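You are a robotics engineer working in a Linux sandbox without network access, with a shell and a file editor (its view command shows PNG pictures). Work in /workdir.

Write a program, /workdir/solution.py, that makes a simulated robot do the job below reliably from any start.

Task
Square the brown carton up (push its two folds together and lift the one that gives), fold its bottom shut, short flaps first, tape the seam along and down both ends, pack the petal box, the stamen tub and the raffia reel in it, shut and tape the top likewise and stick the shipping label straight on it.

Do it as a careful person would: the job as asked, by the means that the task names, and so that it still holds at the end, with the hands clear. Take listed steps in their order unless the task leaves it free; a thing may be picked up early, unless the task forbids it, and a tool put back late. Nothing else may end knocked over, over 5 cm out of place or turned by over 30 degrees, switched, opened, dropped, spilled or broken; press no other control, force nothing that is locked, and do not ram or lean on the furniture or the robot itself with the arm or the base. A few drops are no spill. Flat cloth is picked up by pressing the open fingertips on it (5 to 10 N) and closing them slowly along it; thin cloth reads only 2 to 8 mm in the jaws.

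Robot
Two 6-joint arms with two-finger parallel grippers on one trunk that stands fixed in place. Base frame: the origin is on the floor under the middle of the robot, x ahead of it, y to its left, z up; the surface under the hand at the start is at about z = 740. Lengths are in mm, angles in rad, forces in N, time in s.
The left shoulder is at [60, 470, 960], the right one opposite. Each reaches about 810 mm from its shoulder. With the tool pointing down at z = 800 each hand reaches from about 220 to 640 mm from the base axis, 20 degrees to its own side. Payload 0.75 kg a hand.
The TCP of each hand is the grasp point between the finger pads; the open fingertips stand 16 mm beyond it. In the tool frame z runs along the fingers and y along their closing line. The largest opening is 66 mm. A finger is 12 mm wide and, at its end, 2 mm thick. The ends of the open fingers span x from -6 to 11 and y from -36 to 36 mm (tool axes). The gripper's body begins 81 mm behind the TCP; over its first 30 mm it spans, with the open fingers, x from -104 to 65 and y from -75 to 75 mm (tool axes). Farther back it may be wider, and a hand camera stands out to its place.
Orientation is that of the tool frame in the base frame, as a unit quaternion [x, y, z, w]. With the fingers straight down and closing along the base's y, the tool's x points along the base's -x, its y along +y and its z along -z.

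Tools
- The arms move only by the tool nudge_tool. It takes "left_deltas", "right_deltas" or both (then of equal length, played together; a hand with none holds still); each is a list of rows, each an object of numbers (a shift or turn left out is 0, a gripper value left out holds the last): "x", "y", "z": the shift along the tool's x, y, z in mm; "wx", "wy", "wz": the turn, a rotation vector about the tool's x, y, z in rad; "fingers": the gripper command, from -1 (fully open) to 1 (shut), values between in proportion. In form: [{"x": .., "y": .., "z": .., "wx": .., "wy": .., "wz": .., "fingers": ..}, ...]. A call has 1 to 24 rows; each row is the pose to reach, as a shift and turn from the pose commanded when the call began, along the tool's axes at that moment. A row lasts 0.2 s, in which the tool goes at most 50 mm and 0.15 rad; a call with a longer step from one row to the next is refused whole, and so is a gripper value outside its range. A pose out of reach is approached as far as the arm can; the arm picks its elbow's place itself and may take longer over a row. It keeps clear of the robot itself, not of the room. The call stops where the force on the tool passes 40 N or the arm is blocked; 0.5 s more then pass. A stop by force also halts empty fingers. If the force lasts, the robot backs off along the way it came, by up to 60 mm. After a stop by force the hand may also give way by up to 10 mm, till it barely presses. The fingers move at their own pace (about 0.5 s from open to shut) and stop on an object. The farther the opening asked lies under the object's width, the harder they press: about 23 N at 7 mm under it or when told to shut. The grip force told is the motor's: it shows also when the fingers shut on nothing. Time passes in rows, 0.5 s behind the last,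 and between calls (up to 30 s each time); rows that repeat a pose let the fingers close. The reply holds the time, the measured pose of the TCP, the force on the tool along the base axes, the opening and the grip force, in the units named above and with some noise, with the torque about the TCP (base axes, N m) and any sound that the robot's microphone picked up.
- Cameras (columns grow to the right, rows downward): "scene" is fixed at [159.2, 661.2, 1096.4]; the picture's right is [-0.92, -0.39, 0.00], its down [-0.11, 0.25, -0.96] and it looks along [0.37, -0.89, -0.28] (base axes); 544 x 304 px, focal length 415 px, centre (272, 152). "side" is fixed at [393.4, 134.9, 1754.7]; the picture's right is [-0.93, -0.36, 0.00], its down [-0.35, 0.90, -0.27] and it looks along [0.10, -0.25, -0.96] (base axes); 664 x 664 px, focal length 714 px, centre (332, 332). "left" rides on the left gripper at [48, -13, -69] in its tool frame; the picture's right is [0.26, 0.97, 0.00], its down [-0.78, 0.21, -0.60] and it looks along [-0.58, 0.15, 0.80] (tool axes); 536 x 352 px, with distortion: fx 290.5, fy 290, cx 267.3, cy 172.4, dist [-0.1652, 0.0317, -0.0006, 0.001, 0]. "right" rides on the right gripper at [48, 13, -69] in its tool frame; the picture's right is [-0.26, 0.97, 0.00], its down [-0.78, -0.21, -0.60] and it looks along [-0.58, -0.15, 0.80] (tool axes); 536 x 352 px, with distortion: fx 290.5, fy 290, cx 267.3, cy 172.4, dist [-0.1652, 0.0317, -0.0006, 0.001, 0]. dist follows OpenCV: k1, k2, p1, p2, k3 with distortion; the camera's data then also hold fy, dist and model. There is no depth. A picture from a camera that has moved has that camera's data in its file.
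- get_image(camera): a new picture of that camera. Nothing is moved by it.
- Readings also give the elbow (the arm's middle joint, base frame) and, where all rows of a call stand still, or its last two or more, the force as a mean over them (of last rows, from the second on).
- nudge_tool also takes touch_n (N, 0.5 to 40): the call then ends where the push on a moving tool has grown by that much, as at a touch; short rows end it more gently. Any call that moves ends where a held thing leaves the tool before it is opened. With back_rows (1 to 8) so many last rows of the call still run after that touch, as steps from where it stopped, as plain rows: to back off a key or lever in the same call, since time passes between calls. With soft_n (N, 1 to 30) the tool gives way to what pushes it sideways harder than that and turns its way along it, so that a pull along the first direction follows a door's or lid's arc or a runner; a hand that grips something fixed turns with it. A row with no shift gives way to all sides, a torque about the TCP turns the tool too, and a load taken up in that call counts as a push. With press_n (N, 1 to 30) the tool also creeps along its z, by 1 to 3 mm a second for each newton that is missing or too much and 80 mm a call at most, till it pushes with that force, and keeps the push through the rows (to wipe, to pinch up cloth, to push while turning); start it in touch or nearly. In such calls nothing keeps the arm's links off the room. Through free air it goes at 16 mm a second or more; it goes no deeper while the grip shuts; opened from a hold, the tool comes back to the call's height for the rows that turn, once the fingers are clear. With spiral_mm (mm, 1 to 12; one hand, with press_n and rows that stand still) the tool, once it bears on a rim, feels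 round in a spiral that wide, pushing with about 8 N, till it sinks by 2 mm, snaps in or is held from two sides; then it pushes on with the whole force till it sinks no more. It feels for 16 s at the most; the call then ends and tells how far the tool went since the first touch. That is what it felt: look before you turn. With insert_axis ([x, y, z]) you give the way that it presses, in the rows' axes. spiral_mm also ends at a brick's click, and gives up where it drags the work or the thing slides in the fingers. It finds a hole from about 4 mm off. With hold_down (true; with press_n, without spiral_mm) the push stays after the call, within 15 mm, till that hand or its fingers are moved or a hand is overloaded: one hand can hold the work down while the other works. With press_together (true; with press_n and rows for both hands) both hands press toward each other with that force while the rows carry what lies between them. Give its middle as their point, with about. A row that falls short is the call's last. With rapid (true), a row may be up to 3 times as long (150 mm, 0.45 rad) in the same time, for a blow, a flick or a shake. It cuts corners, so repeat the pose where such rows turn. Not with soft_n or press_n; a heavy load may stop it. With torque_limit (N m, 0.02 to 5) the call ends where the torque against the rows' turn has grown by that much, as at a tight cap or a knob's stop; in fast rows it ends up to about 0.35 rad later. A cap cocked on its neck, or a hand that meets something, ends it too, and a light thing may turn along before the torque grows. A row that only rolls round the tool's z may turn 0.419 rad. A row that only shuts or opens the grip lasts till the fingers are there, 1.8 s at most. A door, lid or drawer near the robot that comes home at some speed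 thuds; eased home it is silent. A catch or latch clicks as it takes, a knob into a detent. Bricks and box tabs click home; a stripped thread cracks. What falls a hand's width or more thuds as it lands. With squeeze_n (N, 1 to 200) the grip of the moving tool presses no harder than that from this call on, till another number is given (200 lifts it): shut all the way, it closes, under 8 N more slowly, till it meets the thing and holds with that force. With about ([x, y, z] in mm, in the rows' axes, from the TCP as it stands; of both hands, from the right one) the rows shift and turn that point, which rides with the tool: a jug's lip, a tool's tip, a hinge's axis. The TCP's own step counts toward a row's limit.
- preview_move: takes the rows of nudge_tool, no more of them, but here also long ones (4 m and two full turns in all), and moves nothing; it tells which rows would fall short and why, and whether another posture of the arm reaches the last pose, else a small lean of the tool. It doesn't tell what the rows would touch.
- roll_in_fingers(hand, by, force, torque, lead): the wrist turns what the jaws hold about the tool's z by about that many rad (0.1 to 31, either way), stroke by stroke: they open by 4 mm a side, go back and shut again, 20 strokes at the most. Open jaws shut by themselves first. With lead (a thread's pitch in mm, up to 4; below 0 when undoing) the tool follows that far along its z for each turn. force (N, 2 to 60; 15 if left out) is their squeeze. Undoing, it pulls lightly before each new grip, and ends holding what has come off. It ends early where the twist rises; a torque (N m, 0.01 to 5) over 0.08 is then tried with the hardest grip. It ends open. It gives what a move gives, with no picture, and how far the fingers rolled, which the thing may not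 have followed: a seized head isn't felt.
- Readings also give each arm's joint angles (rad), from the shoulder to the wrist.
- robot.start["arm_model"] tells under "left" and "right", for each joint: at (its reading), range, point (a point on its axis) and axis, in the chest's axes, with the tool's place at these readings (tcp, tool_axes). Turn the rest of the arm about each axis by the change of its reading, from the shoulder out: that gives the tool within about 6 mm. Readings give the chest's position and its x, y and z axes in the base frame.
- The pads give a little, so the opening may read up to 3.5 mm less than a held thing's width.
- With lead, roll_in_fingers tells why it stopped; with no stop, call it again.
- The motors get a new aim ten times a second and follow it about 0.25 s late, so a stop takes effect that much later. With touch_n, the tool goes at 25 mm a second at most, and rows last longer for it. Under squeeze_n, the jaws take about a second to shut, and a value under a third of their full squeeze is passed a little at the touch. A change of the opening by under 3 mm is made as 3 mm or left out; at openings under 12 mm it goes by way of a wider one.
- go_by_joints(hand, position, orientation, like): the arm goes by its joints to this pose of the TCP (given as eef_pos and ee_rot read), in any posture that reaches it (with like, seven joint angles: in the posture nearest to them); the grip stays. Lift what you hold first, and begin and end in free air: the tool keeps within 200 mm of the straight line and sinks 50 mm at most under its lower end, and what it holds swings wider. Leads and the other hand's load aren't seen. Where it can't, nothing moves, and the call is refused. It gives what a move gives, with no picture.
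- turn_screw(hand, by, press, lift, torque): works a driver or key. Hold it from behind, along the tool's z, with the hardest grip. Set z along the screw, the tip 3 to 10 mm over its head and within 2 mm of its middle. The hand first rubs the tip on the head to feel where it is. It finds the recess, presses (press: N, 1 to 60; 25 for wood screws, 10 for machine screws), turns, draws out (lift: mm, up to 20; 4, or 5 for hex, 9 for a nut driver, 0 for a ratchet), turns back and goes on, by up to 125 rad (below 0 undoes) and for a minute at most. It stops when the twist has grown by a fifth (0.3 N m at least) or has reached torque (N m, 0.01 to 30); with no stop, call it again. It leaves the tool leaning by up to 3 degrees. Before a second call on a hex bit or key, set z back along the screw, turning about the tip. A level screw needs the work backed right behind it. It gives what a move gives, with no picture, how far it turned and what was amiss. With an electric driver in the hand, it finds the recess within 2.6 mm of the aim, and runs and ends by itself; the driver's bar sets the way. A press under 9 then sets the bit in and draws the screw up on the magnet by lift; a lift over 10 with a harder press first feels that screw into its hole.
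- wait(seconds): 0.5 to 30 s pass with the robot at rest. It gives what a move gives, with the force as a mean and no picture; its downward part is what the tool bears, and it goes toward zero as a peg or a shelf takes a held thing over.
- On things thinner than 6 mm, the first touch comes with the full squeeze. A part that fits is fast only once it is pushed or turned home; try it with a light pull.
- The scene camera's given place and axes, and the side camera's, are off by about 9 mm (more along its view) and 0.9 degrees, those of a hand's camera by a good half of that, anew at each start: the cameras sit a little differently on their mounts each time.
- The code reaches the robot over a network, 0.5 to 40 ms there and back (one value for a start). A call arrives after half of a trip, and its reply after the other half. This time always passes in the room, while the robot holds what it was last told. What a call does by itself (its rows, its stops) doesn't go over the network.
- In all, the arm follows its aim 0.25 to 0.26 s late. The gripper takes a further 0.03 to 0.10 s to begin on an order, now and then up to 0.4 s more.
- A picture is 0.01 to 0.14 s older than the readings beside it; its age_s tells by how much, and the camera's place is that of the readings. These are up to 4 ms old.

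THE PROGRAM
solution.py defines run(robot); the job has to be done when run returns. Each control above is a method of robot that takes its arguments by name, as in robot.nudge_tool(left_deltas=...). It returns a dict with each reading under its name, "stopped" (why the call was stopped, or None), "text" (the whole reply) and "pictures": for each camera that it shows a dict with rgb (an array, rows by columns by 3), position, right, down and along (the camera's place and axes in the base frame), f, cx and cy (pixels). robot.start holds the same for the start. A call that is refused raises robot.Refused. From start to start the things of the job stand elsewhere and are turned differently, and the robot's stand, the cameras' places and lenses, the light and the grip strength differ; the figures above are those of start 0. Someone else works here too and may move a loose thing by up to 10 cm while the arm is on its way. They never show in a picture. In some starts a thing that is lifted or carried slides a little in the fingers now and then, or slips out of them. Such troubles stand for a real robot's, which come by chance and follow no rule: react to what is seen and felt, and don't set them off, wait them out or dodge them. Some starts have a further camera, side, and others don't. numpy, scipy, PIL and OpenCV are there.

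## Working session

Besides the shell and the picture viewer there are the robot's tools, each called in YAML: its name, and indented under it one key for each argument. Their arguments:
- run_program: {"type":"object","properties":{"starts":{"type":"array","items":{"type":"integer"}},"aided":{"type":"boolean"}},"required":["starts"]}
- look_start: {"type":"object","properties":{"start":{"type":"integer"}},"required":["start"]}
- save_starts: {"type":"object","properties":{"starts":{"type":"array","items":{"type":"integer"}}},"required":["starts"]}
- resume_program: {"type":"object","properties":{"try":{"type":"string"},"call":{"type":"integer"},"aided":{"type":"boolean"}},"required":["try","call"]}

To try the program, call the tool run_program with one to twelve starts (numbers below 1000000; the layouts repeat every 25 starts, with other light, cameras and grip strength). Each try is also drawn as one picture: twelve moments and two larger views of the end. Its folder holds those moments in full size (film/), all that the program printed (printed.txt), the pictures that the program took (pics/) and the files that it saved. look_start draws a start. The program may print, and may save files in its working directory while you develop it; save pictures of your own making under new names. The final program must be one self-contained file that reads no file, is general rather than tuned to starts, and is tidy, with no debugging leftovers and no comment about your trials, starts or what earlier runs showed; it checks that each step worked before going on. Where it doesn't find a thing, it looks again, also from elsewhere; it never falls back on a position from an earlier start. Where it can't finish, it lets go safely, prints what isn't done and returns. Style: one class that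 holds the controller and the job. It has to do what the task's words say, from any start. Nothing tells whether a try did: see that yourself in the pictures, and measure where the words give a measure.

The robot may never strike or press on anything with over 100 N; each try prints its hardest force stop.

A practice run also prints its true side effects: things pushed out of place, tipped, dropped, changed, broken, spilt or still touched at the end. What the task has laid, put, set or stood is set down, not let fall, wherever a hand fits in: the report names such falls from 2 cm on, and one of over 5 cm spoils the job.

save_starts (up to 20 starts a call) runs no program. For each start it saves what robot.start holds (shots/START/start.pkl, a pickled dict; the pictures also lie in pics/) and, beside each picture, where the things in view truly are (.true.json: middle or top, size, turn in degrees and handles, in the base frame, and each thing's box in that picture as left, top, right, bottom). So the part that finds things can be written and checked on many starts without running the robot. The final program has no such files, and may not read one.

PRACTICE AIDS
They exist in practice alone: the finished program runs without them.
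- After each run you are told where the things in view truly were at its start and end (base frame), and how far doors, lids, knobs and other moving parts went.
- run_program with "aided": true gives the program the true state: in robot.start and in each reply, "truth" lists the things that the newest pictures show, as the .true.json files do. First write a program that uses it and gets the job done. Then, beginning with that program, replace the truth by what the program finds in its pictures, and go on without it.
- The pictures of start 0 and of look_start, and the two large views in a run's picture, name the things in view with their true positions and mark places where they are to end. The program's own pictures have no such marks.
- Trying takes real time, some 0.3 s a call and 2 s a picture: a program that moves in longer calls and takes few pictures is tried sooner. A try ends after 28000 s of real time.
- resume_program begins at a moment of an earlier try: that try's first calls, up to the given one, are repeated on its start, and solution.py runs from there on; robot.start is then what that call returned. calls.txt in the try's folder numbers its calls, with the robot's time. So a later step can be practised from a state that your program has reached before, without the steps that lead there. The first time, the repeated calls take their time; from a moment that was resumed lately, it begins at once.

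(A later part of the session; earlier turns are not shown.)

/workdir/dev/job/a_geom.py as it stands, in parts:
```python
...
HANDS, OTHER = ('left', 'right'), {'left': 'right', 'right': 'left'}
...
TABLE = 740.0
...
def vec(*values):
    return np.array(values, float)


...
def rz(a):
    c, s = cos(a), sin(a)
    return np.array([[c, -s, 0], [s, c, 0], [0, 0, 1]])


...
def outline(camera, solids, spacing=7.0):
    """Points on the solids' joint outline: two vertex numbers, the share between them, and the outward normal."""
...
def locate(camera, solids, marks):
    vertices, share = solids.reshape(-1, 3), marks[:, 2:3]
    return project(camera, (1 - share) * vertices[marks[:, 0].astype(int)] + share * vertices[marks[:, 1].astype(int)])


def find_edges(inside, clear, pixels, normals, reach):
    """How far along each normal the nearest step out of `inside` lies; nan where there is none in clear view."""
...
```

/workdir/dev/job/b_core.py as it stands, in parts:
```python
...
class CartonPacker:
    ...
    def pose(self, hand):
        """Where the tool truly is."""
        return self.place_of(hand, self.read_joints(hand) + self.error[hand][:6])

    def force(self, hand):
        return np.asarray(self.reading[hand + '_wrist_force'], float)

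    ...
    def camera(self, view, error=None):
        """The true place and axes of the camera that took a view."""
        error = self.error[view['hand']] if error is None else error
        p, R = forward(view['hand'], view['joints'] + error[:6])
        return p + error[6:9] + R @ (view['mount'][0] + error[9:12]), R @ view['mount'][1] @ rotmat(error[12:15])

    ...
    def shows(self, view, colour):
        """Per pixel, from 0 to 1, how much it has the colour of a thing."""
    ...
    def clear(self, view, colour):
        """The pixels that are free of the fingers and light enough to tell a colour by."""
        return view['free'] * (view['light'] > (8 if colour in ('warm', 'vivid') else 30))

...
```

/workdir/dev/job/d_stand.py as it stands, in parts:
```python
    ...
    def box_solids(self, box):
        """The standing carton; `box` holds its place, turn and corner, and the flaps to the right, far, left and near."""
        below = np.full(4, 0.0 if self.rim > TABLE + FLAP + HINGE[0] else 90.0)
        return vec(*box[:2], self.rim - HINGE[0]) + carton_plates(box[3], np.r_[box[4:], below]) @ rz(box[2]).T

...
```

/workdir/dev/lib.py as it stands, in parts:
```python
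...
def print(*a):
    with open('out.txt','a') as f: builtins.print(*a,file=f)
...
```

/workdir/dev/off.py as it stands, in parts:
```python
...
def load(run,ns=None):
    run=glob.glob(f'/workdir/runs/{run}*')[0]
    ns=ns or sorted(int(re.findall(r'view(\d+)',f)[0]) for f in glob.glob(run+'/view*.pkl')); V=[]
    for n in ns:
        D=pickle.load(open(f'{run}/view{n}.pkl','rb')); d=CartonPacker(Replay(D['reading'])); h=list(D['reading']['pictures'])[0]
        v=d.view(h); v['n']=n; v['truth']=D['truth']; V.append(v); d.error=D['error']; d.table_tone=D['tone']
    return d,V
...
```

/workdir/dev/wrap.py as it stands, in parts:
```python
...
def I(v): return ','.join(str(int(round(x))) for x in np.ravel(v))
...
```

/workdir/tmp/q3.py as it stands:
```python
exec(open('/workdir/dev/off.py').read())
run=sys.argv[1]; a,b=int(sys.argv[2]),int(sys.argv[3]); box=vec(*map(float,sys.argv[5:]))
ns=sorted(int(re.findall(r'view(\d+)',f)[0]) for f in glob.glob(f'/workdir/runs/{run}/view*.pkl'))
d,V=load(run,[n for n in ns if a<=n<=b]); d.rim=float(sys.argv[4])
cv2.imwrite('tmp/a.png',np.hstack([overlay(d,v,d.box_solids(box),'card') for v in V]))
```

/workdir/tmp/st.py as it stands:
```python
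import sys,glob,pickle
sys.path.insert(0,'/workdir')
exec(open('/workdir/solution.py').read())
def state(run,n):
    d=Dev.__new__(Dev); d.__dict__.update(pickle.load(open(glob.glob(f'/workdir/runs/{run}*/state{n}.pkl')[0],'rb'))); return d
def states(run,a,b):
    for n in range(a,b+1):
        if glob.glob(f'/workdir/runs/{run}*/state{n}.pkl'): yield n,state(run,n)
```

View /workdir/runs/122_start117/film.png

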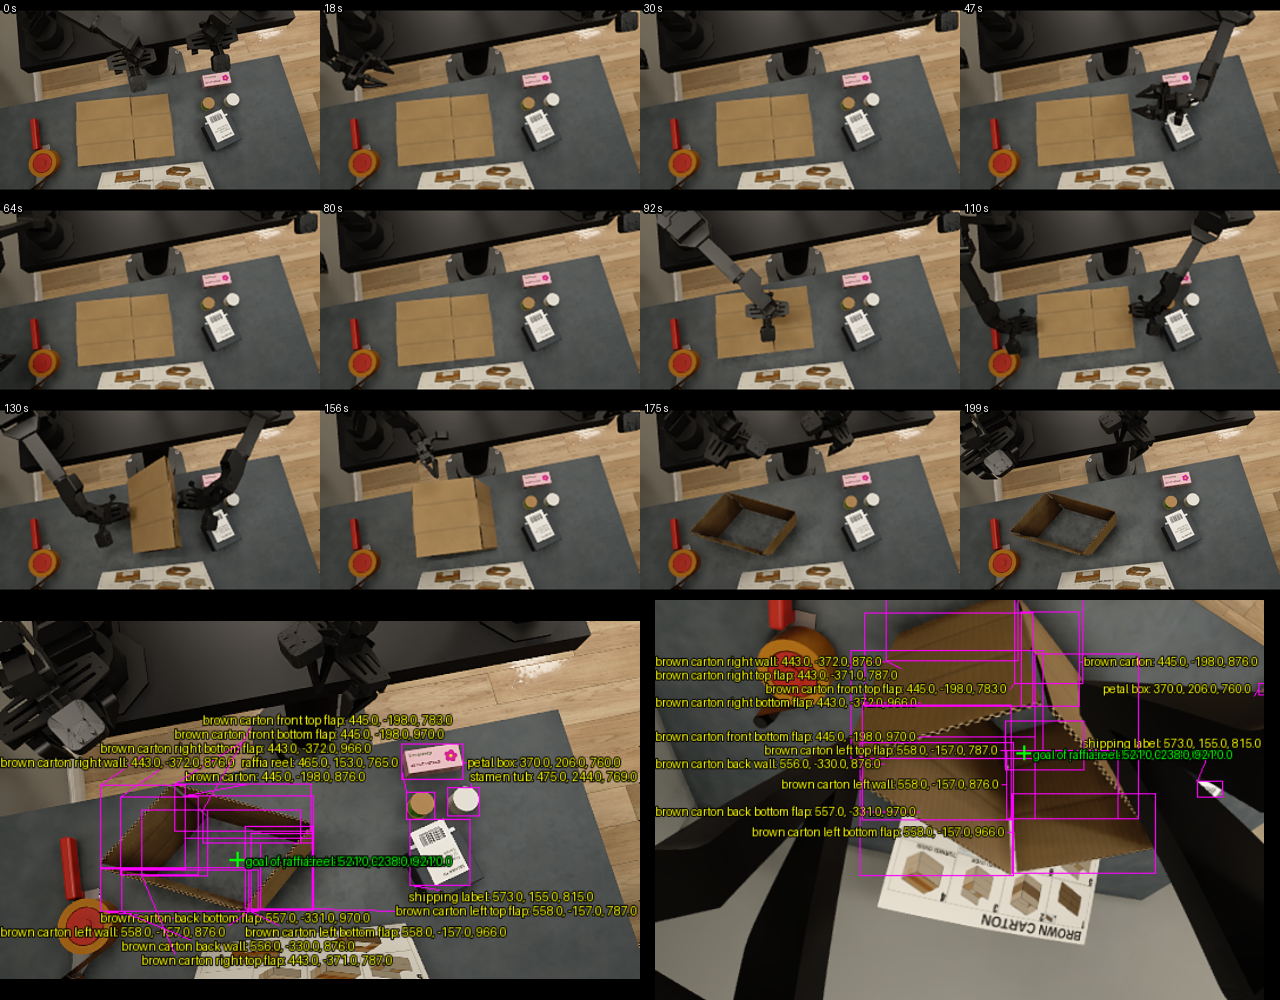

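```bash
cd /workdir; cat runs/122_start112/out.txt | awk '/== 0/,0' | grep -v '^  spot' | cut -c1-220 | head -50
```

```text
== 0 calibrate [55] t=54 w  B ? ? ? ? T ? ? ? ? (476,-81,742 -79 0) | reel 455,192,765 -85 | tub 442,265,769 -89 | box 322,149,760 53 | label 553,159,815 -100 | gun 471,-511,769 4
  seen warm [ 510. -496.    4.] [0.5 0.4 0.2] 169 53
  seen white [554.5 158.8 -10.6] [0.4 0.3 0.4] 128 3
  seen card [457.2 191.4  16. ] [0.5 0.5 5. ] 78 12
  seen white [442.9 265.6  -3.7] [0.4 0.4 5. ] 53 31
  seen pink [321.8 150.5  52.9] [0.4 0.5 0.5] 69 19
== 1 survey [79] t=78 w 2 B 0 ? 0 ? T 0 ? 0 ? (476,-81,742 -79 0) | reel 455,192,765 -85 | tub 442,265,769 -89 | box 322,149,760 53 | label 553,159,815 -100 | gun 471,-511,769 4
 pick left raffia reel [457.2 191.4  16. ] 0.63 -35.04914807467446 15
  seen card [457.6 191.6  -0.2] [0.5 0.3 4.5] 29 24
[90] l p=458,191,800 e=1,0,-4 F=-1,1,-5 w=46.5 r p=298,-541,1110 e=-2,-1,0 F=1,1,0 w 2 B 0 ? 0 ? T 0 0 0 ? (476,-81,742 -79 0)
  lags [-1.1 -1.3  0.2  3.7]
[99] l p=374,250,781 e=0,0,1 F=3,-2,-3 r p=298,-541,1110 e=-2,-1,0 F=2,-1,0 w 2 B 0 ? 0 ? T 0 ? 0 ? (476,-81,742 -79 0)
  seen card [370.8 248.7  14.5] [0.6 0.5 5. ] 50 7
== 2 clear_goods [107] t=105 w 2 B 0 ? 0 ? T ? ? ? ? (476,-81,742 -79 0) | reel 369,248,765 -26 | tub 442,265,769 -89 | box 322,149,760 53 | label 553,159,815 -100 | gun 471,-511,769 4
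  seen card [476.5 -79.3  11.6   2.3] [0.4 0.2 0.1 0.2] 167 32
 last look card [-1.  -0.1  0.5  0.3]
[410.6 409.6 409.7 409.5 409.5 410.6 409.8 409.5 409.8 410.1 409.7 409.8]
[134] l p=449,64,757 e=0,1,-1 F=8,-6,-4 r p=539,-388,766 e=1,-1,1 F=-7,0,2 w 2 B 0 ? 0 0 T 0 0 0 0 (476,-61,743 -78 1)
  seen card [528.3 -20.9   1.5   0.2] [0.8 1.  0.4 0.5] 115 135
MISHAP a place is out of the right arm's reach ['square', 'drag_carton', 'travel', 'travel']
[144] l p=323,68,1084 e=0,-1,3 F=1,-2,-2 r p=317,-188,1136 e=0,1,2 F=0,0,-4 w 2 B 0 -1 0 1 T 1 ? -1 ? (471,-30,791 -79 10)
  seen card [517.9 -12.5   1.4   3. ] [1.4 1.6 0.4 0.7] 85 107
MISHAP a place is out of the right arm's reach ['square', 'drag_carton', 'travel', 'travel']
[155] l p=331,102,1083 e=0,-1,1 F=-3,4,-1 r p=322,-132,1139 e=0,0,2 F=-2,-5,-3 w 2 B 0 -1 0 ? T 1 ? -1 ? (471,-30,791 -79 10)
  seen card [480.1  22.3   2.3  15.6] [1.4 1.7 0.6 0.5] 76 103
  seen card [456.7 -30.7  10.1  15.3] [2.4 0.9 0.1 0.9] 57 101
 last look card None
  seen card [525.2 -47.7   5.4  -4.6] [1.  0.7 0.3 0.4] 106 147
== 3 square [175] t=175 w 2 B 0 -1 0 ? T 1 ? -1 ? (471,-30,791 -79 10) | reel 369,248,765 -26 | tub 442,265,769 -89 | box 322,149,760 53 | label 553,159,815 -100
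TRACE RuntimeError("a place is out of the right arm's reach") 
   whole: try: step() 
   persist: return step() 
   square: self.drag_carton(place) 
   drag_carton: self.travel('right', *at(start, 120)[:2])
```

View /workdir/runs/122_start112/film.png

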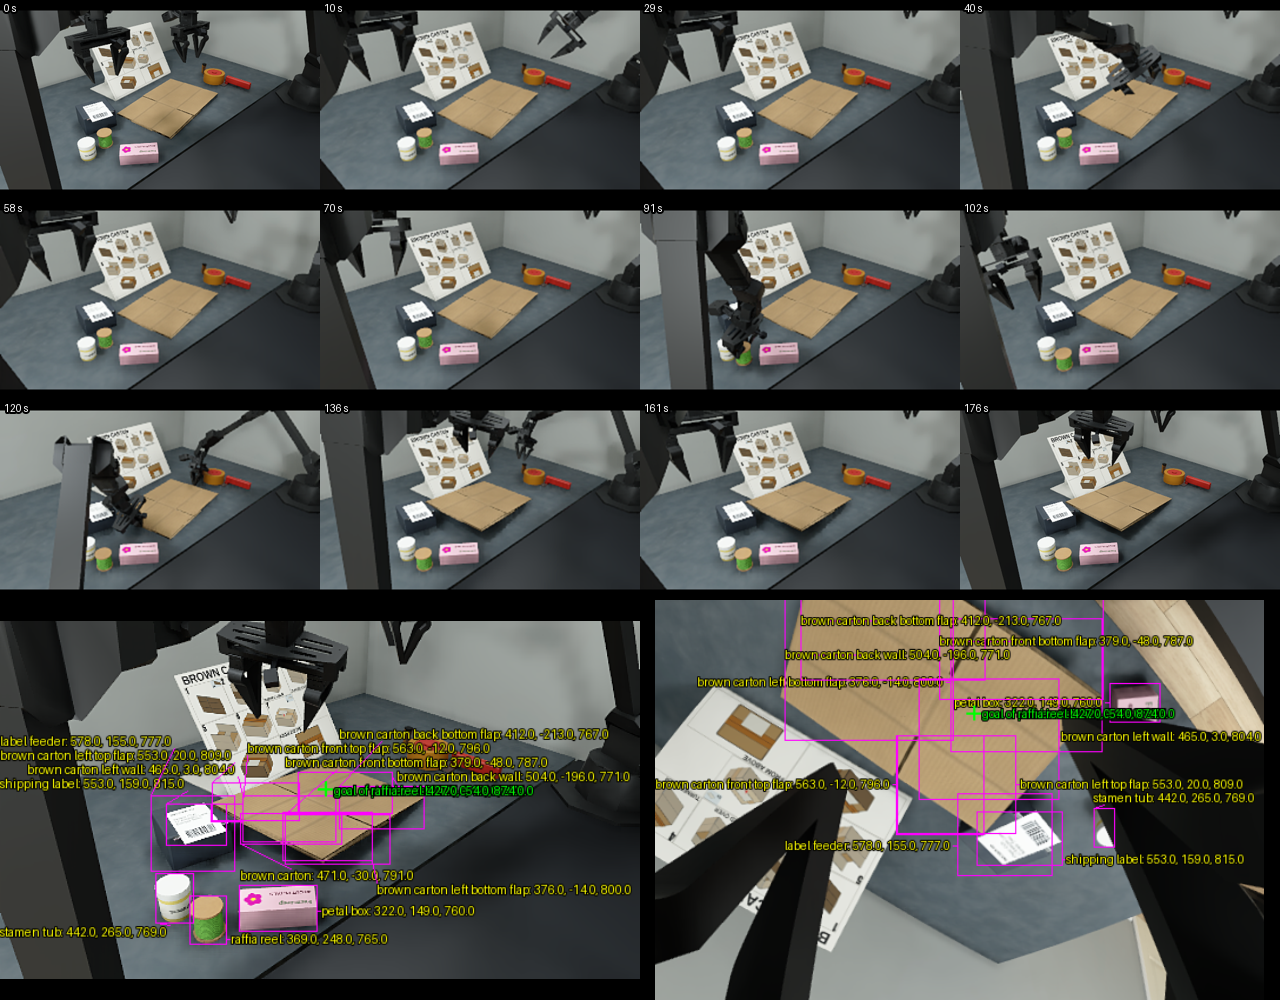

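```bash
cd /workdir; cat > tmp/t2.py <<'E'
exec(open('/workdir/tmp/st.py').read())
run=sys.argv[1]
for n,d in states(run,int(sys.argv[2]),int(sys.argv[3])):
    x,y,yaw,_=d.lying; o=f'{n}'
    for h in HANDS:
        p,R=d.pose(h); t=(p+16*R[:,2]-vec(x,y,TABLE))@rz(yaw); a=(d.aim[h][0]+16*d.aim[h][1][:,2]-vec(x,y,TABLE))@rz(yaw)
        o+=f' | {h[0]} tip={np.round(t,1).tolist()} aim={np.round(a,1).tolist()} F={I(d.force(h)@rz(yaw))} push={I(d.push[h]@rz(yaw))}'
    print(o)
E
python3 tmp/t2.py 122_start112 113 136; grep -h -B1 '^\[4[01][0-9]\.' runs/122*/out.txt | grep '^\[4[01][0-9]\.'
```

```text
113 | l tip=[-1.9, 131.4, 21.3] aim=[0.0, 132.0, 17.7] F=-5,6,2 push=0,0,0 | r tip=[0.6, -301.6, 27.9] aim=[0.0, -302.0, 23.9] F=2,0,3 push=0,0,0
114 | l tip=[-1.4, 125.4, 7.8] aim=[0.0, 126.0, 4.7] F=-5,6,3 push=0,0,0 | r tip=[0.3, -296.0, 14.5] aim=[0.0, -296.0, 10.9] F=2,0,3 push=0,0,0
115 | l tip=[0.7, 124.2, 4.9] aim=[0.0, 126.0, 4.7] F=-6,6,3 push=0,0,0 | r tip=[-0.1, -295.3, 10.4] aim=[0.0, -296.0, 10.9] F=3,0,3 push=0,0,0
116 | l tip=[0.7, 127.0, 2.3] aim=[0.0, 126.0, 4.7] F=4,-5,0 push=0,0,0 | r tip=[0.2, -294.9, 10.3] aim=[0.0, -296.0, 10.9] F=0,1,2 push=0,0,0
117 | l tip=[-0.1, 127.7, 1.7] aim=[0.0, 126.0, 4.7] F=6,-6,-4 push=0,0,0 | r tip=[-0.8, -296.1, 10.9] aim=[0.0, -296.0, 10.9] F=-8,1,2 push=0,0,0
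118 | l tip=[-2.2, 127.9, 2.6] aim=[0.0, 126.0, 4.7] F=0,0,-4 push=0,0,0 | r tip=[-0.3, -295.8, 11.6] aim=[0.0, -296.0, 10.9] F=-8,2,3 push=0,0,0
119 | l tip=[-2.6, 125.7, 1.5] aim=[0.0, 124.0, 2.7] F=-6,7,2 push=0,0,-6 | r tip=[0.5, -295.8, 9.6] aim=[-0.0, -294.0, 8.9] F=-4,1,2 push=0,0,0
120 | l tip=[-3.2, 125.0, -0.3] aim=[-0.0, 122.0, 2.7] F=-6,9,4 push=0,0,-6 | r tip=[1.6, -285.5, 8.7] aim=[-0.0, -292.0, 8.9] F=3,-4,3 push=0,8,0
121 | l tip=[-2.9, 124.9, -0.5] aim=[-0.0, 122.0, 2.7] F=-6,17,6 push=0,-8,-6 | r tip=[1.8, -284.6, 8.6] aim=[-0.0, -292.0, 8.9] F=5,-12,5 push=0,16,0
122 | l tip=[-1.8, 124.8, 0.0] aim=[-0.0, 122.0, 2.7] F=-7,29,6 push=0,-16,-6 | r tip=[2.2, -284.8, 8.6] aim=[-0.0, -292.0, 8.9] F=5,-22,5 push=0,24,0
123 | l tip=[-2.3, 124.7, -0.9] aim=[-0.0, 122.0, 2.7] F=-3,30,7 push=0,-24,-6 | r tip=[1.4, -284.7, 8.1] aim=[-0.0, -292.0, 8.9] F=6,-21,6 push=0,24,0
124 | l tip=[-2.3, 124.7, -0.9] aim=[-0.0, 122.0, 2.7] F=-2,29,6 push=0,-24,-6 | r tip=[1.4, -284.7, 8.1] aim=[-0.0, -292.0, 8.9] F=5,-21,6 push=0,25,0
125 | l tip=[-3.2, 123.8, -0.5] aim=[-0.0, 122.0, 2.7] F=-1,25,2 push=0,-25,-6 | r tip=[-1.1, -286.7, 10.1] aim=[-0.0, -291.8, 14.7] F=4,-22,-6 push=0,25,0
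126 | l tip=[-3.3, 123.4, -0.3] aim=[-0.0, 122.0, 2.7] F=1,23,3 push=0,-25,-6 | r tip=[-1.5, -286.1, 15.3] aim=[-0.0, -291.5, 20.4] F=4,-25,-4 push=0,27,0
127 | l tip=[-3.8, 122.0, -0.2] aim=[-0.0, 122.0, 2.7] F=4,22,4 push=0,-27,-6 | r tip=[0.5, -286.8, 23.2] aim=[-0.0, -290.9, 26.1] F=9,-25,-4 push=0,28,0
128 | l tip=[-3.5, 121.8, -0.4] aim=[-0.0, 122.0, 2.7] F=4,21,6 push=0,-28,-6 | r tip=[0.7, -286.6, 33.2] aim=[0.0, -289.6, 34.5] F=8,-26,-2 push=0,30,0
129 | l tip=[-4.8, 121.4, -0.6] aim=[-0.0, 122.0, 2.7] F=5,20,1 push=0,-29,-6 | r tip=[0.1, -286.4, 41.5] aim=[-0.0, -287.8, 42.9] F=7,-26,-3 push=0,29,0
130 | l tip=[-4.5, 121.5, -0.7] aim=[-0.0, 122.0, 2.7] F=5,17,5 push=0,-24,-6 | r tip=[-0.7, -284.9, 51.0] aim=[-0.0, -284.8, 53.9] F=2,-23,-2 push=0,24,0
131 | l tip=[-4.6, 121.4, -0.6] aim=[-0.0, 122.0, 2.7] F=5,7,0 push=0,-18,-6 | r tip=[0.3, -283.5, 62.1] aim=[0.0, -281.0, 64.7] F=-1,-17,-2 push=0,18,0
132 | l tip=[-5.8, 121.5, 1.0] aim=[-0.0, 122.0, 2.7] F=-6,21,2 push=0,-18,-6 | r tip=[-0.5, -287.6, 14.9] aim=[-0.0, -291.8, 14.7] F=0,-13,2 push=0,18,0
133 | l tip=[-0.2, 137.9, 3.4] aim=[-0.0, 137.0, 4.7] F=6,-8,-4 push=0,0,0 | r tip=[0.8, -308.5, 11.8] aim=[0.0, -307.0, 10.9] F=-7,1,2 push=0,0,0
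134 | l tip=[-0.2, 137.9, 3.4] aim=[-0.0, 137.0, 4.7] F=6,-8,-4 push=0,0,0 | r tip=[0.8, -308.5, 11.8] aim=[0.0, -307.0, 10.9] F=-7,1,2 push=0,0,0
135 | l tip=[1.0, 171.0, 134.8] aim=[-0.0, 172.0, 132.7] F=5,-6,-2 push=0,0,0 | r tip=[-1.4, -344.1, 133.1] aim=[0.0, -342.0, 138.9] F=-1,1,-3 push=0,0,0
136 | l tip=[0.9, 174.1, 135.3] aim=[1.0, 171.0, 134.8] F=6,-7,-2 push=0,0,0 | r tip=[-1.2, -344.1, 135.0] aim=[-1.4, -344.1, 133.1] F=0,0,-4 push=0,0,0
[414.8 411.7 411.2 411.  410.5 410.5 409.9 408.6 408.  407.1 405.4 403.6]
[410.5 409.9 410.1 409.4 409.2 410.  409.6 408.8 407.6 406.7 404.6 402.7]
[410.8 410.2 408.9 409.3 408.1 408.1 406.7 406.3 406.5 405.2 402.7 400.8]
[411.5 409.9 409.4 409.1 408.4 408.8 408.6 407.9 407.6 407.9 408.2 405.4]
[410.6 409.6 409.7 409.5 409.5 410.6 409.8 409.5 409.8 410.1 409.7 409.8]
[410.5 409.4 408.7 408.2 408.  408.4 407.4 406.9 407.  405.2 403.  401.2]
[409.3 407.6 407.1 407.4 407.6 406.5 405.6 406.5 405.1 403.6 402.7 400.1]
```

```bash
cd /workdir; cat > tmp/t3.py <<'E'
exec(open('/workdir/tmp/st.py').read())
import re
for run in sorted(glob.glob('/workdir/runs/12[0-9]_*')+glob.glob('/workdir/runs/11[78]_*')):
    txt=open(run+'/out.txt').read(); run=run.split('/')[-1]
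    m=re.search(r'== 2 clear_goods \[(\d+)\]',txt); m2=re.search(r'== 3 square \[(\d+)\].*',txt)
    if not m or not m2: continue
    rows=[]
    for n,d in states(run,int(m[1]),int(m2[1])):
        if d.push['left'][2]<-1:
            x,y,yaw,_=d.lying
            t=[(d.pose(h)[0]+16*d.pose(h)[1][:,2]-vec(x,y,TABLE))@rz(yaw) for h in HANDS]
            rows.append((t[0][1],t[0][2],d.force('left')[2],t[1][1],t[1][2],d.aim['left'][1][2,0]))
    rows=np.array(rows)
    print(run,m2[0][14:45],'\n   zl',np.round(rows[:,1],1).tolist(),'\n   Fz',I(rows[:,2]),' yl',I(rows[:,0]),' zr',I(rows[:6,4]),'R20',round(rows[0,5],2))
E
python3 tmp/t3.py
```

```text
117_start2 92] t=200 w 70 B 0 0 0 -0 T 0 0 
   zl [3.0, 2.3, 3.0, 3.2, 2.4, 2.5, 2.8, 2.6, 2.7, 2.4, 3.0, 2.7, 2.8] 
   Fz 11,12,11,10,9,10,6,9,8,7,1,2,0  yl 127,126,126,125,125,125,124,123,122,122,121,121,120  zr 10,10,9,9,9,9 R20 -0.09
117_start3 66] t=180 w 70 B 0 0 0 -0 T ? 0 
   zl [2.6, 2.7, 1.9, 2.6, 2.5, 3.0, 3.2, 2.4, 3.4, 3.9, 2.9, 2.9, 3.0] 
   Fz 6,7,7,7,7,7,6,8,4,3,3,3,2  yl 125,125,125,123,123,123,122,123,122,122,121,120,120  zr 10,11,11,11,11,10 R20 -0.17
117_start4 72] t=177 w 69 B 0 0 0 -0 T ? 0 
   zl [0.9, 0.3, -0.2, 0.7, 0.1, 0.9, 1.1, 0.5, 0.5, 0.8, 1.1, 1.0, 1.0] 
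   Fz 3,5,7,6,6,3,6,9,7,4,0,0,-2  yl 127,126,126,125,124,123,123,123,123,122,121,120,120  zr 9,9,9,9,9,9 R20 -0.0
118_start6 01] t=207 w 67 B 0 0 0 -0 T ? 0 
   zl [-1.9, -2.1, -1.7, -1.7, -2.0, -1.9, -1.7, -1.7, -1.0, -1.4, -0.9, -0.8, -0.5] 
   Fz 9,8,9,8,9,8,9,8,7,0,2,-1,-1  yl 128,126,125,125,125,125,123,123,123,122,121,120,120  zr 9,8,7,7,8,8 R20 -0.0Traceback (most recent call last):
  File "/workdir/tmp/t3.py", line 14, in <module>
    print(run,m2[0][14:45],'\n   zl',np.round(rows[:,1],1).tolist(),'\n   Fz',I(rows[:,2]),' yl',I(rows[:,0]),' zr',I(rows[:6,4]),'R20',round(rows[0,5],2))
                                              ~~~~^^^^^
IndexError: too many indices for array: array is 1-dimensional, but 2 were indexed
```

```bash
cd /workdir; sed -i 's/^    rows=np.array(rows)/    rows=np.array(rows)\n    if not len(rows): continue/' tmp/t3.py; python3 tmp/t3.py | tail -n +13
```

```text
118_start8 49] t=151 w 70 B 0 0 0 -0 T ? 0 
   zl [2.0, 2.6, 2.0, 2.0, 1.6, 1.6, 1.7, 2.1, 1.7, 1.6, 2.2, 1.2, 2.6] 
   Fz 4,6,7,8,8,7,6,7,7,7,4,4,3  yl 126,125,125,125,125,125,124,122,122,122,121,121,120  zr 13,13,13,13,13,13 R20 -0.0
121_start6 27] t=239 w 69 B 0 -0 0 0 T ? 0 
   zl [0.9, -0.5, 0.4, -0.4, 1.2, 1.2, 0.5, 0.4, -0.4, 0.4, 0.1, 0.3, 0.1, 2.5, -1.8, -1.0, -1.1, -1.1, -0.9, -0.8, -0.0, -0.5, -1.0, -0.6, -0.5, -1.1, -0.5] 
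   Fz 2,4,4,4,2,3,1,4,1,0,0,-2,-2,2,8,8,9,10,7,6,3,12,5,7,0,1,1  yl 127,126,126,126,124,124,124,123,123,122,120,120,120,121,127,126,125,125,124,124,124,122,122,121,121,121,120  zr 9,7,6,6,6,5 R20 -0.09
121_start7 63] t=177 w 69 B 0 0 0 -0 T ? 0 
   zl [1.0, 0.8, 1.3, 1.0, 1.2, 0.6, 0.9, 1.0, 0.8, 1.6, 1.5, 0.8, 0.9] 
   Fz 6,6,5,4,6,6,5,11,6,6,2,2,-2  yl 126,126,126,125,125,125,124,122,122,122,121,121,120  zr 10,10,10,10,10,10 R20 -0.0
122_start100 16] t=213 w 65 B 0 0 0 -0 T ? 0 
   zl [2.6, 2.6, 2.5, 3.3, 2.6, 3.7, 2.9, 2.8, 3.5, 3.0, 2.6, 2.6, 3.2] 
   Fz 5,8,7,5,7,3,7,4,7,6,6,8,4  yl 127,127,125,125,125,124,124,125,124,124,124,124,124  zr 9,9,9,9,9,9 R20 -0.17
122_start101 36] t=128 w 69 B 0 0 0 -0 T 0 0 
   zl [0.4, 0.2, 0.0, 0.2, 0.9, 1.5, 0.3, 0.7, 0.5, 0.2, 0.9, 0.8, 0.1] 
   Fz 11,9,11,10,12,10,7,12,12,9,8,5,4  yl 128,127,126,125,125,124,123,121,121,121,121,120,121  zr 10,10,9,8,8,9 R20 -0.0
122_start103 09] t=214 w 69 B 0 0 0 -0 T ? 0 
   zl [2.8, 0.9, 1.1, 1.8, 1.0, 2.2, 1.6, 2.4, 2.2, 1.6, 1.6, 2.9, 2.1] 
   Fz 2,3,3,4,5,4,2,7,5,0,0,0,-3  yl 126,125,126,124,125,124,124,123,123,123,123,122,121  zr 9,9,9,8,8,8 R20 -0.09
122_start107 98] t=198 w 69 B 0 0 0 -0 T ? 0 
   zl [1.0, 0.7, 1.1, 1.8, 1.5, 1.0, 1.4, 0.9, 1.7, 1.9, 1.7, 1.4, 2.4] 
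   Fz 9,8,7,10,9,6,5,11,6,9,5,0,-1  yl 127,126,125,125,124,123,123,122,122,121,121,122,121  zr 9,8,8,8,8,8 R20 -0.0
122_start112 75] t=175 w 2 B 0 -1 0 ? T 1 ?  
   zl [1.5, -0.3, -0.5, 0.0, -0.9, -0.9, -0.5, -0.3, -0.2, -0.4, -0.6, -0.7, -0.6, 1.0] 
   Fz 2,4,6,6,7,6,2,3,4,6,1,5,0,2  yl 126,125,125,125,125,125,124,123,122,122,121,121,121,122  zr 10,9,9,9,8,8 R20 -0.0
122_start117 48] t=148 w 68 B 0 0 0 -0 T ? 0 
   zl [2.0, 2.3, 2.5, 1.9, 2.3, 2.4, 2.5, 2.4, 2.1, 2.0, 2.4, 2.8, 2.7] 
   Fz 5,5,3,6,6,5,3,8,4,2,1,0,-1  yl 126,125,125,124,124,123,124,123,123,123,123,122,121  zr 12,12,13,12,12,12 R20 -0.09
122_start123 74] t=176 w 69 B 0 0 0 -0 T ? 0 
   zl [2.4, 0.6, 0.7, 1.1, 1.0, 1.0, 1.7, 1.4, 1.3, 1.3, 1.3, 1.0, 1.9] 
   Fz 3,4,3,3,4,4,4,5,4,1,3,-2,-1  yl 125,125,123,123,123,123,122,121,122,122,121,121,120  zr 10,10,10,10,10,10 R20 -0.09
```

```bash
cd /workdir; grep -n -B6 -A8 'MISHAP' runs/122_start103/out.txt | cut -c1-200; for s in 101 103 107 123; do echo $s; grep -A3 '^ label \[' runs/122_start$s/out.txt | cut -c1-260;  done; grep -h 'seen card' runs/122_start1{01,03,07,23}/out.txt | awk '{h=$(NF-1); m=$NF; if (h<1.3*m) print}' | cut -c1-150
```

```text
204-[761] l p=442,-9,783 e=-1,1,0 F=0,-2,-3 r p=297,-540,1110 e=-3,0,0 F=2,0,0 w 90 B 90 90 90 90 T ? 0 0 ? (452,-286,792 -175 90)
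205-  spot raffia reel [442.  -8.   0.] 0.79
206-  seen card [442.5  -8.5  -0. ] [0.5 0.5 5. ] 42 18
207-  spot petal box [422. 232.  30.] 0.81
208-  seen pink [422.2 231.3  29.9] [0.5 0.4 0.5] 82 11
209-  seen card [ 433.8 -201.7    5.2   90.     0.     0.1    0.9    0. ] [ 4.4  1.4  1.1  1.4 12.   3.   1.  12. ] 44 80
210:MISHAP the carton is not to be found ['pack_next', 'find_box']
211-[783] l p=299,331,1110 e=-1,1,0 F=4,-3,3 r p=465,-447,1031 e=-1,-1,3 F=-8,3,-1 w 90 B 90 ? 90 90 T 1 0 0 -0 (452,-286,792 -175 90)
212-[784] l p=302,330,1178 e=0,0,0 F=-4,2,-7 r p=466,-447,1030 e=0,0,0 F=-6,2,-1 
213-  spot raffia reel [442.  -8.   0.] 0.79
214-  seen card [442.2  -8.5   3. ] [0.5 0.5 5. ] 42 18
215-  spot petal box [422. 232.  30.] 0.83
216-  seen pink [422.  231.1  29.9] [0.5 0.4 0.5] 83 10
217-  seen card [ 433.1 -199.4    4.1   91.     0.    -0.2    2.3    0. ] [ 1.4  0.7  0.6  1.  12.   1.1  0.7 12. ] 74 68
218- pick right raffia reel [442.2  -8.5   3. ] 0.8 -9.634392188316511 33
101
 label [-3.8  3.  -2.1]
== 13 label [1194] t=1324 w 89 B 90 90 90 ? T 90 90 90 90 (447,-55,792 -20 90) | reel 332,-147,773 76 | tub 359,-74,776 21 | box 436,-145,767 -18 | label 413,-92,845 -112
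103
 label [ 2.1  8.4 -0.3]
== 13 label [1299] t=1456 w 90 B 90 90 90 ? T 90 90 90 90 (488,-50,792 -19 90) | reel 380,-135,773 -164 | tub 407,-77,776 -4 | box 485,-139,767 162 tilt 3 | label 457,-85,845 -109 | gun 556,-575,769 1
107
 label [-2.1  1.4 -1.7]
== 13 label [1285] t=1433 w 89 B 90 ? 90 ? T 90 90 90 90 (451,-60,792 -20 90) | reel 338,-143,773 173 | tub 367,-87,776 -20 | box 442,-150,767 159 | label 420,-97,845 -112 | gun 467,-550,769 -7
123
 label [-0.6  3.7 -1.7]
== 13 label [1162] t=1305 w 89 B 90 ? 90 ? T 90 90 90 90 (444,-56,792 -20 90) | reel 349,-147,773 79 | tub 377,-88,776 28 | box 459,-152,767 -21 | label 414,-90,845 -111
  seen card [435.4  83.6   1.1] [0.3 0.4 4.2] 27 25
  seen card [ 433.  -201.2    5.8   88.9    0.    -0.1    1.5    0. ] [ 1.6  0.7  0.7  1.1 12.   1.2  0.6 12. ] 69 68
  seen card [443.9 154.1   0.1] [0.4 0.2 4. ] 32 28
  seen card [ 433.8 -201.7    5.2   90.     0.     0.1    0.9    0. ] [ 4.4  1.4  1.1  1.4 12.   3.   1.  12. ] 44 80
  seen card [ 433.1 -199.4    4.1   91.     0.    -0.2    2.3    0. ] [ 1.4  0.7  0.6  1.  12.   1.1  0.7 12. ] 74 68
  seen card [444.9 -13.1   3.1] [0.5 0.4 4.9] 28 24
  seen card [ 432.9 -201.9    5.8   89.2    0.    -0.3    0.7    0. ] [ 1.9  1.   0.8  1.2 12.   1.4  0.8 12. ] 66 75
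  seen card [ 434.3 -199.9    4.6   90.2    0.     0.7    2.     0. ] [ 1.7  0.6  0.5  1.  12.   1.3  0.6 12. ] 75 61
  seen card [448.6  43.8  -3.7] [0.4 0.2 4.2] 31 27
  seen card [386.8 135.6  12.3] [0.5 0.2 4.3] 31 27
  seen card [391.  -10.5   0.2] [0.5 0.3 4.5] 28 22
  seen card [471.1  39.7  -1.5] [0.4 0.3 4.2] 31 27
  seen card [ 382.7 -200.7    4.8   99.1    0.    -5.5    0.2    0. ] [ 0.5  0.5  0.4  0.4 12.   1.5  0.5 12. ] 86 70
  seen card [ 377.9 -202.3    5.1  102.4   -1.9    0.1   -0.9    0. ] [ 0.6  0.6  0.6  0.4  1.3  1.   0.6 12. ] 83 74
  seen card [ 377.4 -202.4    5.9  103.5   -1.3    0.2   -1.2   10.4] [0.6 0.5 0.5 0.4 1.3 1.1 0.6 4.8] 79 80
  seen card [ 376.2 -202.8    5.9  104.    -1.2    0.1   -2.    10.4] [ 0.9  0.6  0.5  0.7  1.3  0.9  0.6 12. ] 84 74
```

```bash
cd /workdir; python3 tmp/q3.py 122_start103 778 783 843.25 433.5 -201 5 90 0 0 1 0; cp tmp/a.png tmp/b.png; grep -n 'pick right' runs/122_start123/out.txt; ls runs/122_start123/view* | sed 's/.*view//;s/.pkl//' | sort -n | tr '\n' ' '; cat dev/off.py
```

```text
168: pick right raffia reel [348.2  71.4  -1.5] 1 41.972280439970746 33
190: pick right stamen tub [389.  -10.5   0. ] 1 -5.600856709998865 34
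208: pick right petal box [384.2  -8.2 -90.7] 0.8 89.34608925391495 0
3 5 8 11 14 17 20 23 26 29 33 36 39 42 45 48 51 54 59 62 65 69 72 75 78 85 103 106 117 120 123 124 170 174 178 199 202 225 228 241 244 269 272 343 346 349 352 354 364 368 373 380 419 422 442 445 460 463 472 475 477 486 491 496 503 525 528 545 548 580 583 586 589 592 595 600 603 608 634 637 640 643 648 669 672 675 678 682 685 690 720 723 727 748 751 755 758 763 789 792 801 804 829 832 910 913 916 919 921 932 937 942 949 986 989 1007 1010 1024 1027 1034 1037 1039 1049 1057 1062 1069 1091 1094 1100 1103 1158 1161 """offline helpers: loads the job code and the views that a run saved"""
import glob,re,sys,os
exec(''.join(open(f).read() for f in sorted(glob.glob('/workdir/dev/job/[a-y]_*.py'))+['/workdir/dev/wrap.py']),globals())
log=print
class Replay:
    def __init__(s,r): s.start=r
    def get_image(s,camera): return s.start
def load(run,ns=None):
    run=glob.glob(f'/workdir/runs/{run}*')[0]
    ns=ns or sorted(int(re.findall(r'view(\d+)',f)[0]) for f in glob.glob(run+'/view*.pkl')); V=[]
    for n in ns:
        D=pickle.load(open(f'{run}/view{n}.pkl','rb')); d=CartonPacker(Replay(D['reading'])); h=list(D['reading']['pictures'])[0]
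        v=d.view(h); v['n']=n; v['truth']=D['truth']; V.append(v); d.error=D['error']; d.table_tone=D['tone']
    return d,V
def picture(v):
    g=np.exp(np.stack([v['tone'][...,1],0*v['light'],v['tone'][...,0]],-1)); g=g/g.mean(2,keepdims=True)*(v['light'][...,None]+4)-4
    return (255*np.clip(g/255,0,1)**0.8).astype(np.uint8)
def overlay(d,v,solids,colour=None,cam=None,zoom=1):
    im=cv2.resize(picture(v),None,fx=zoom,fy=zoom); cam=cam or d.camera(v); m=outline(cam,solids)
    if not len(m): return im
    px=locate(cam,solids,m); o=find_edges(d.shows(v,colour),d.clear(v,colour),px,m[:,3:],3) if colour else np.zeros(len(m))
    for p,k in zip(px,o): cv2.circle(im,tuple(np.round(((p+.5)*zoom-.5)*16).astype(int)),16,(0,255,0) if abs(k)<1.5 else (0,0,255),-1,shift=4)
    return im
sys.path.insert(0,'/workdir/tmp'); from mont import mont
```

View /workdir/tmp/b.png

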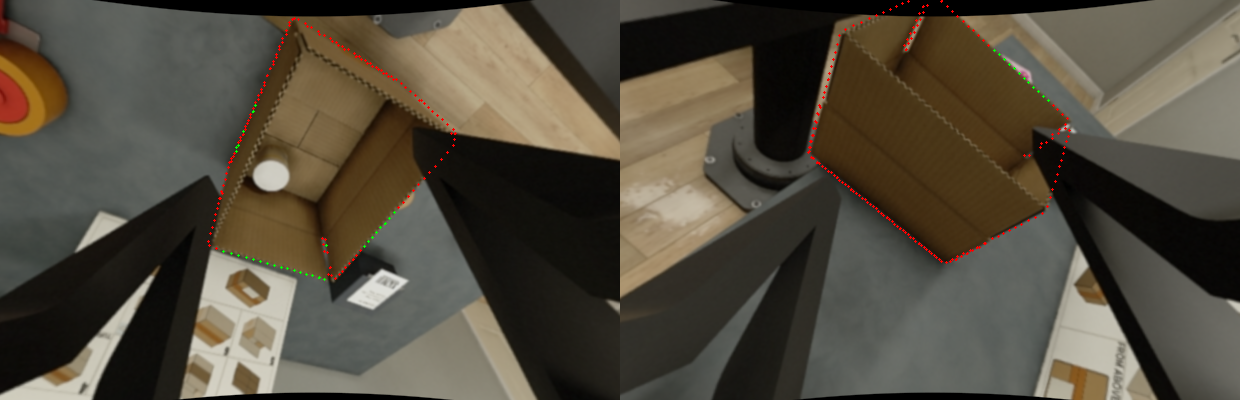

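```bash
cd /workdir; cat > tmp/t4.py <<'E'
exec(open('/workdir/dev/off.py').read())
d,V=load('122_start103',[779,782]); d.rim=843.25; d.edge=330
box=vec(433.5,-201,5,90,0,0,1,0); S=d.box_solids(box)
ims=[]
for v in V:
    sh=d.shows(v,'card'); cl=d.clear(v,'card')
    im=cv2.merge([(255*(1-cl)).astype(np.uint8),(255*sh).astype(np.uint8),(255*sh).astype(np.uint8)])
    cam=d.camera(v); m=outline(cam,S); px=locate(cam,S,m); o=find_edges(sh,cl,px,m[:,3:],4)
    for p,k in zip(px,o): cv2.circle(im,tuple(np.round(p).astype(int)),1,(0,160,0) if abs(k)<2.5 else (0,0,255),-1)
    ims.append(im); print(np.round(o[np.isfinite(o)],0))
cv2.imwrite('tmp/a.png',np.hstack(ims))
v=V[1]; cam=d.camera(v)
for k in range(-6,7): 
    x,y=280+k*-0.6,228+k*0.8; print(k,round(float(v['light'][int(y),int(x)])),np.round(v['tone'][int(y),int(x)]-d.table_tone['right'],2).tolist())
E
python3 tmp/t4.py
```

```text
[-0. -1.  1.  1.  0.  0.  0.  0. -0. -0. -0.  0. -0. -0. -0. -0. -0. -0. -0.  0.  0.  0. -2.  2. -1. -1. -1. -1. -1. -1. -0.  0.  0.]
[ 0.  0. -0. -0. -0. -1. -1. -0.  0.  0.  0.  1.]
-6 15 [0.5199999809265137, -0.6800000071525574]
-5 14 [0.5099999904632568, -0.6100000143051147]
-4 13 [0.5199999809265137, -0.5400000214576721]
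-3 11 [0.44999998807907104, -0.44999998807907104]
-2 12 [0.30000001192092896, -0.3499999940395355]
-1 20 [0.09000000357627869, -0.14000000059604645]
0 24 [0.03999999910593033, -0.09000000357627869]
1 26 [0.019999999552965164, -0.07000000029802322]
2 28 [0.0, -0.03999999910593033]
3 31 [-0.0, -0.03999999910593033]
4 33 [-0.0, -0.03999999910593033]
5 35 [-0.0, -0.03999999910593033]
6 36 [-0.0, -0.05000000074505806]
```

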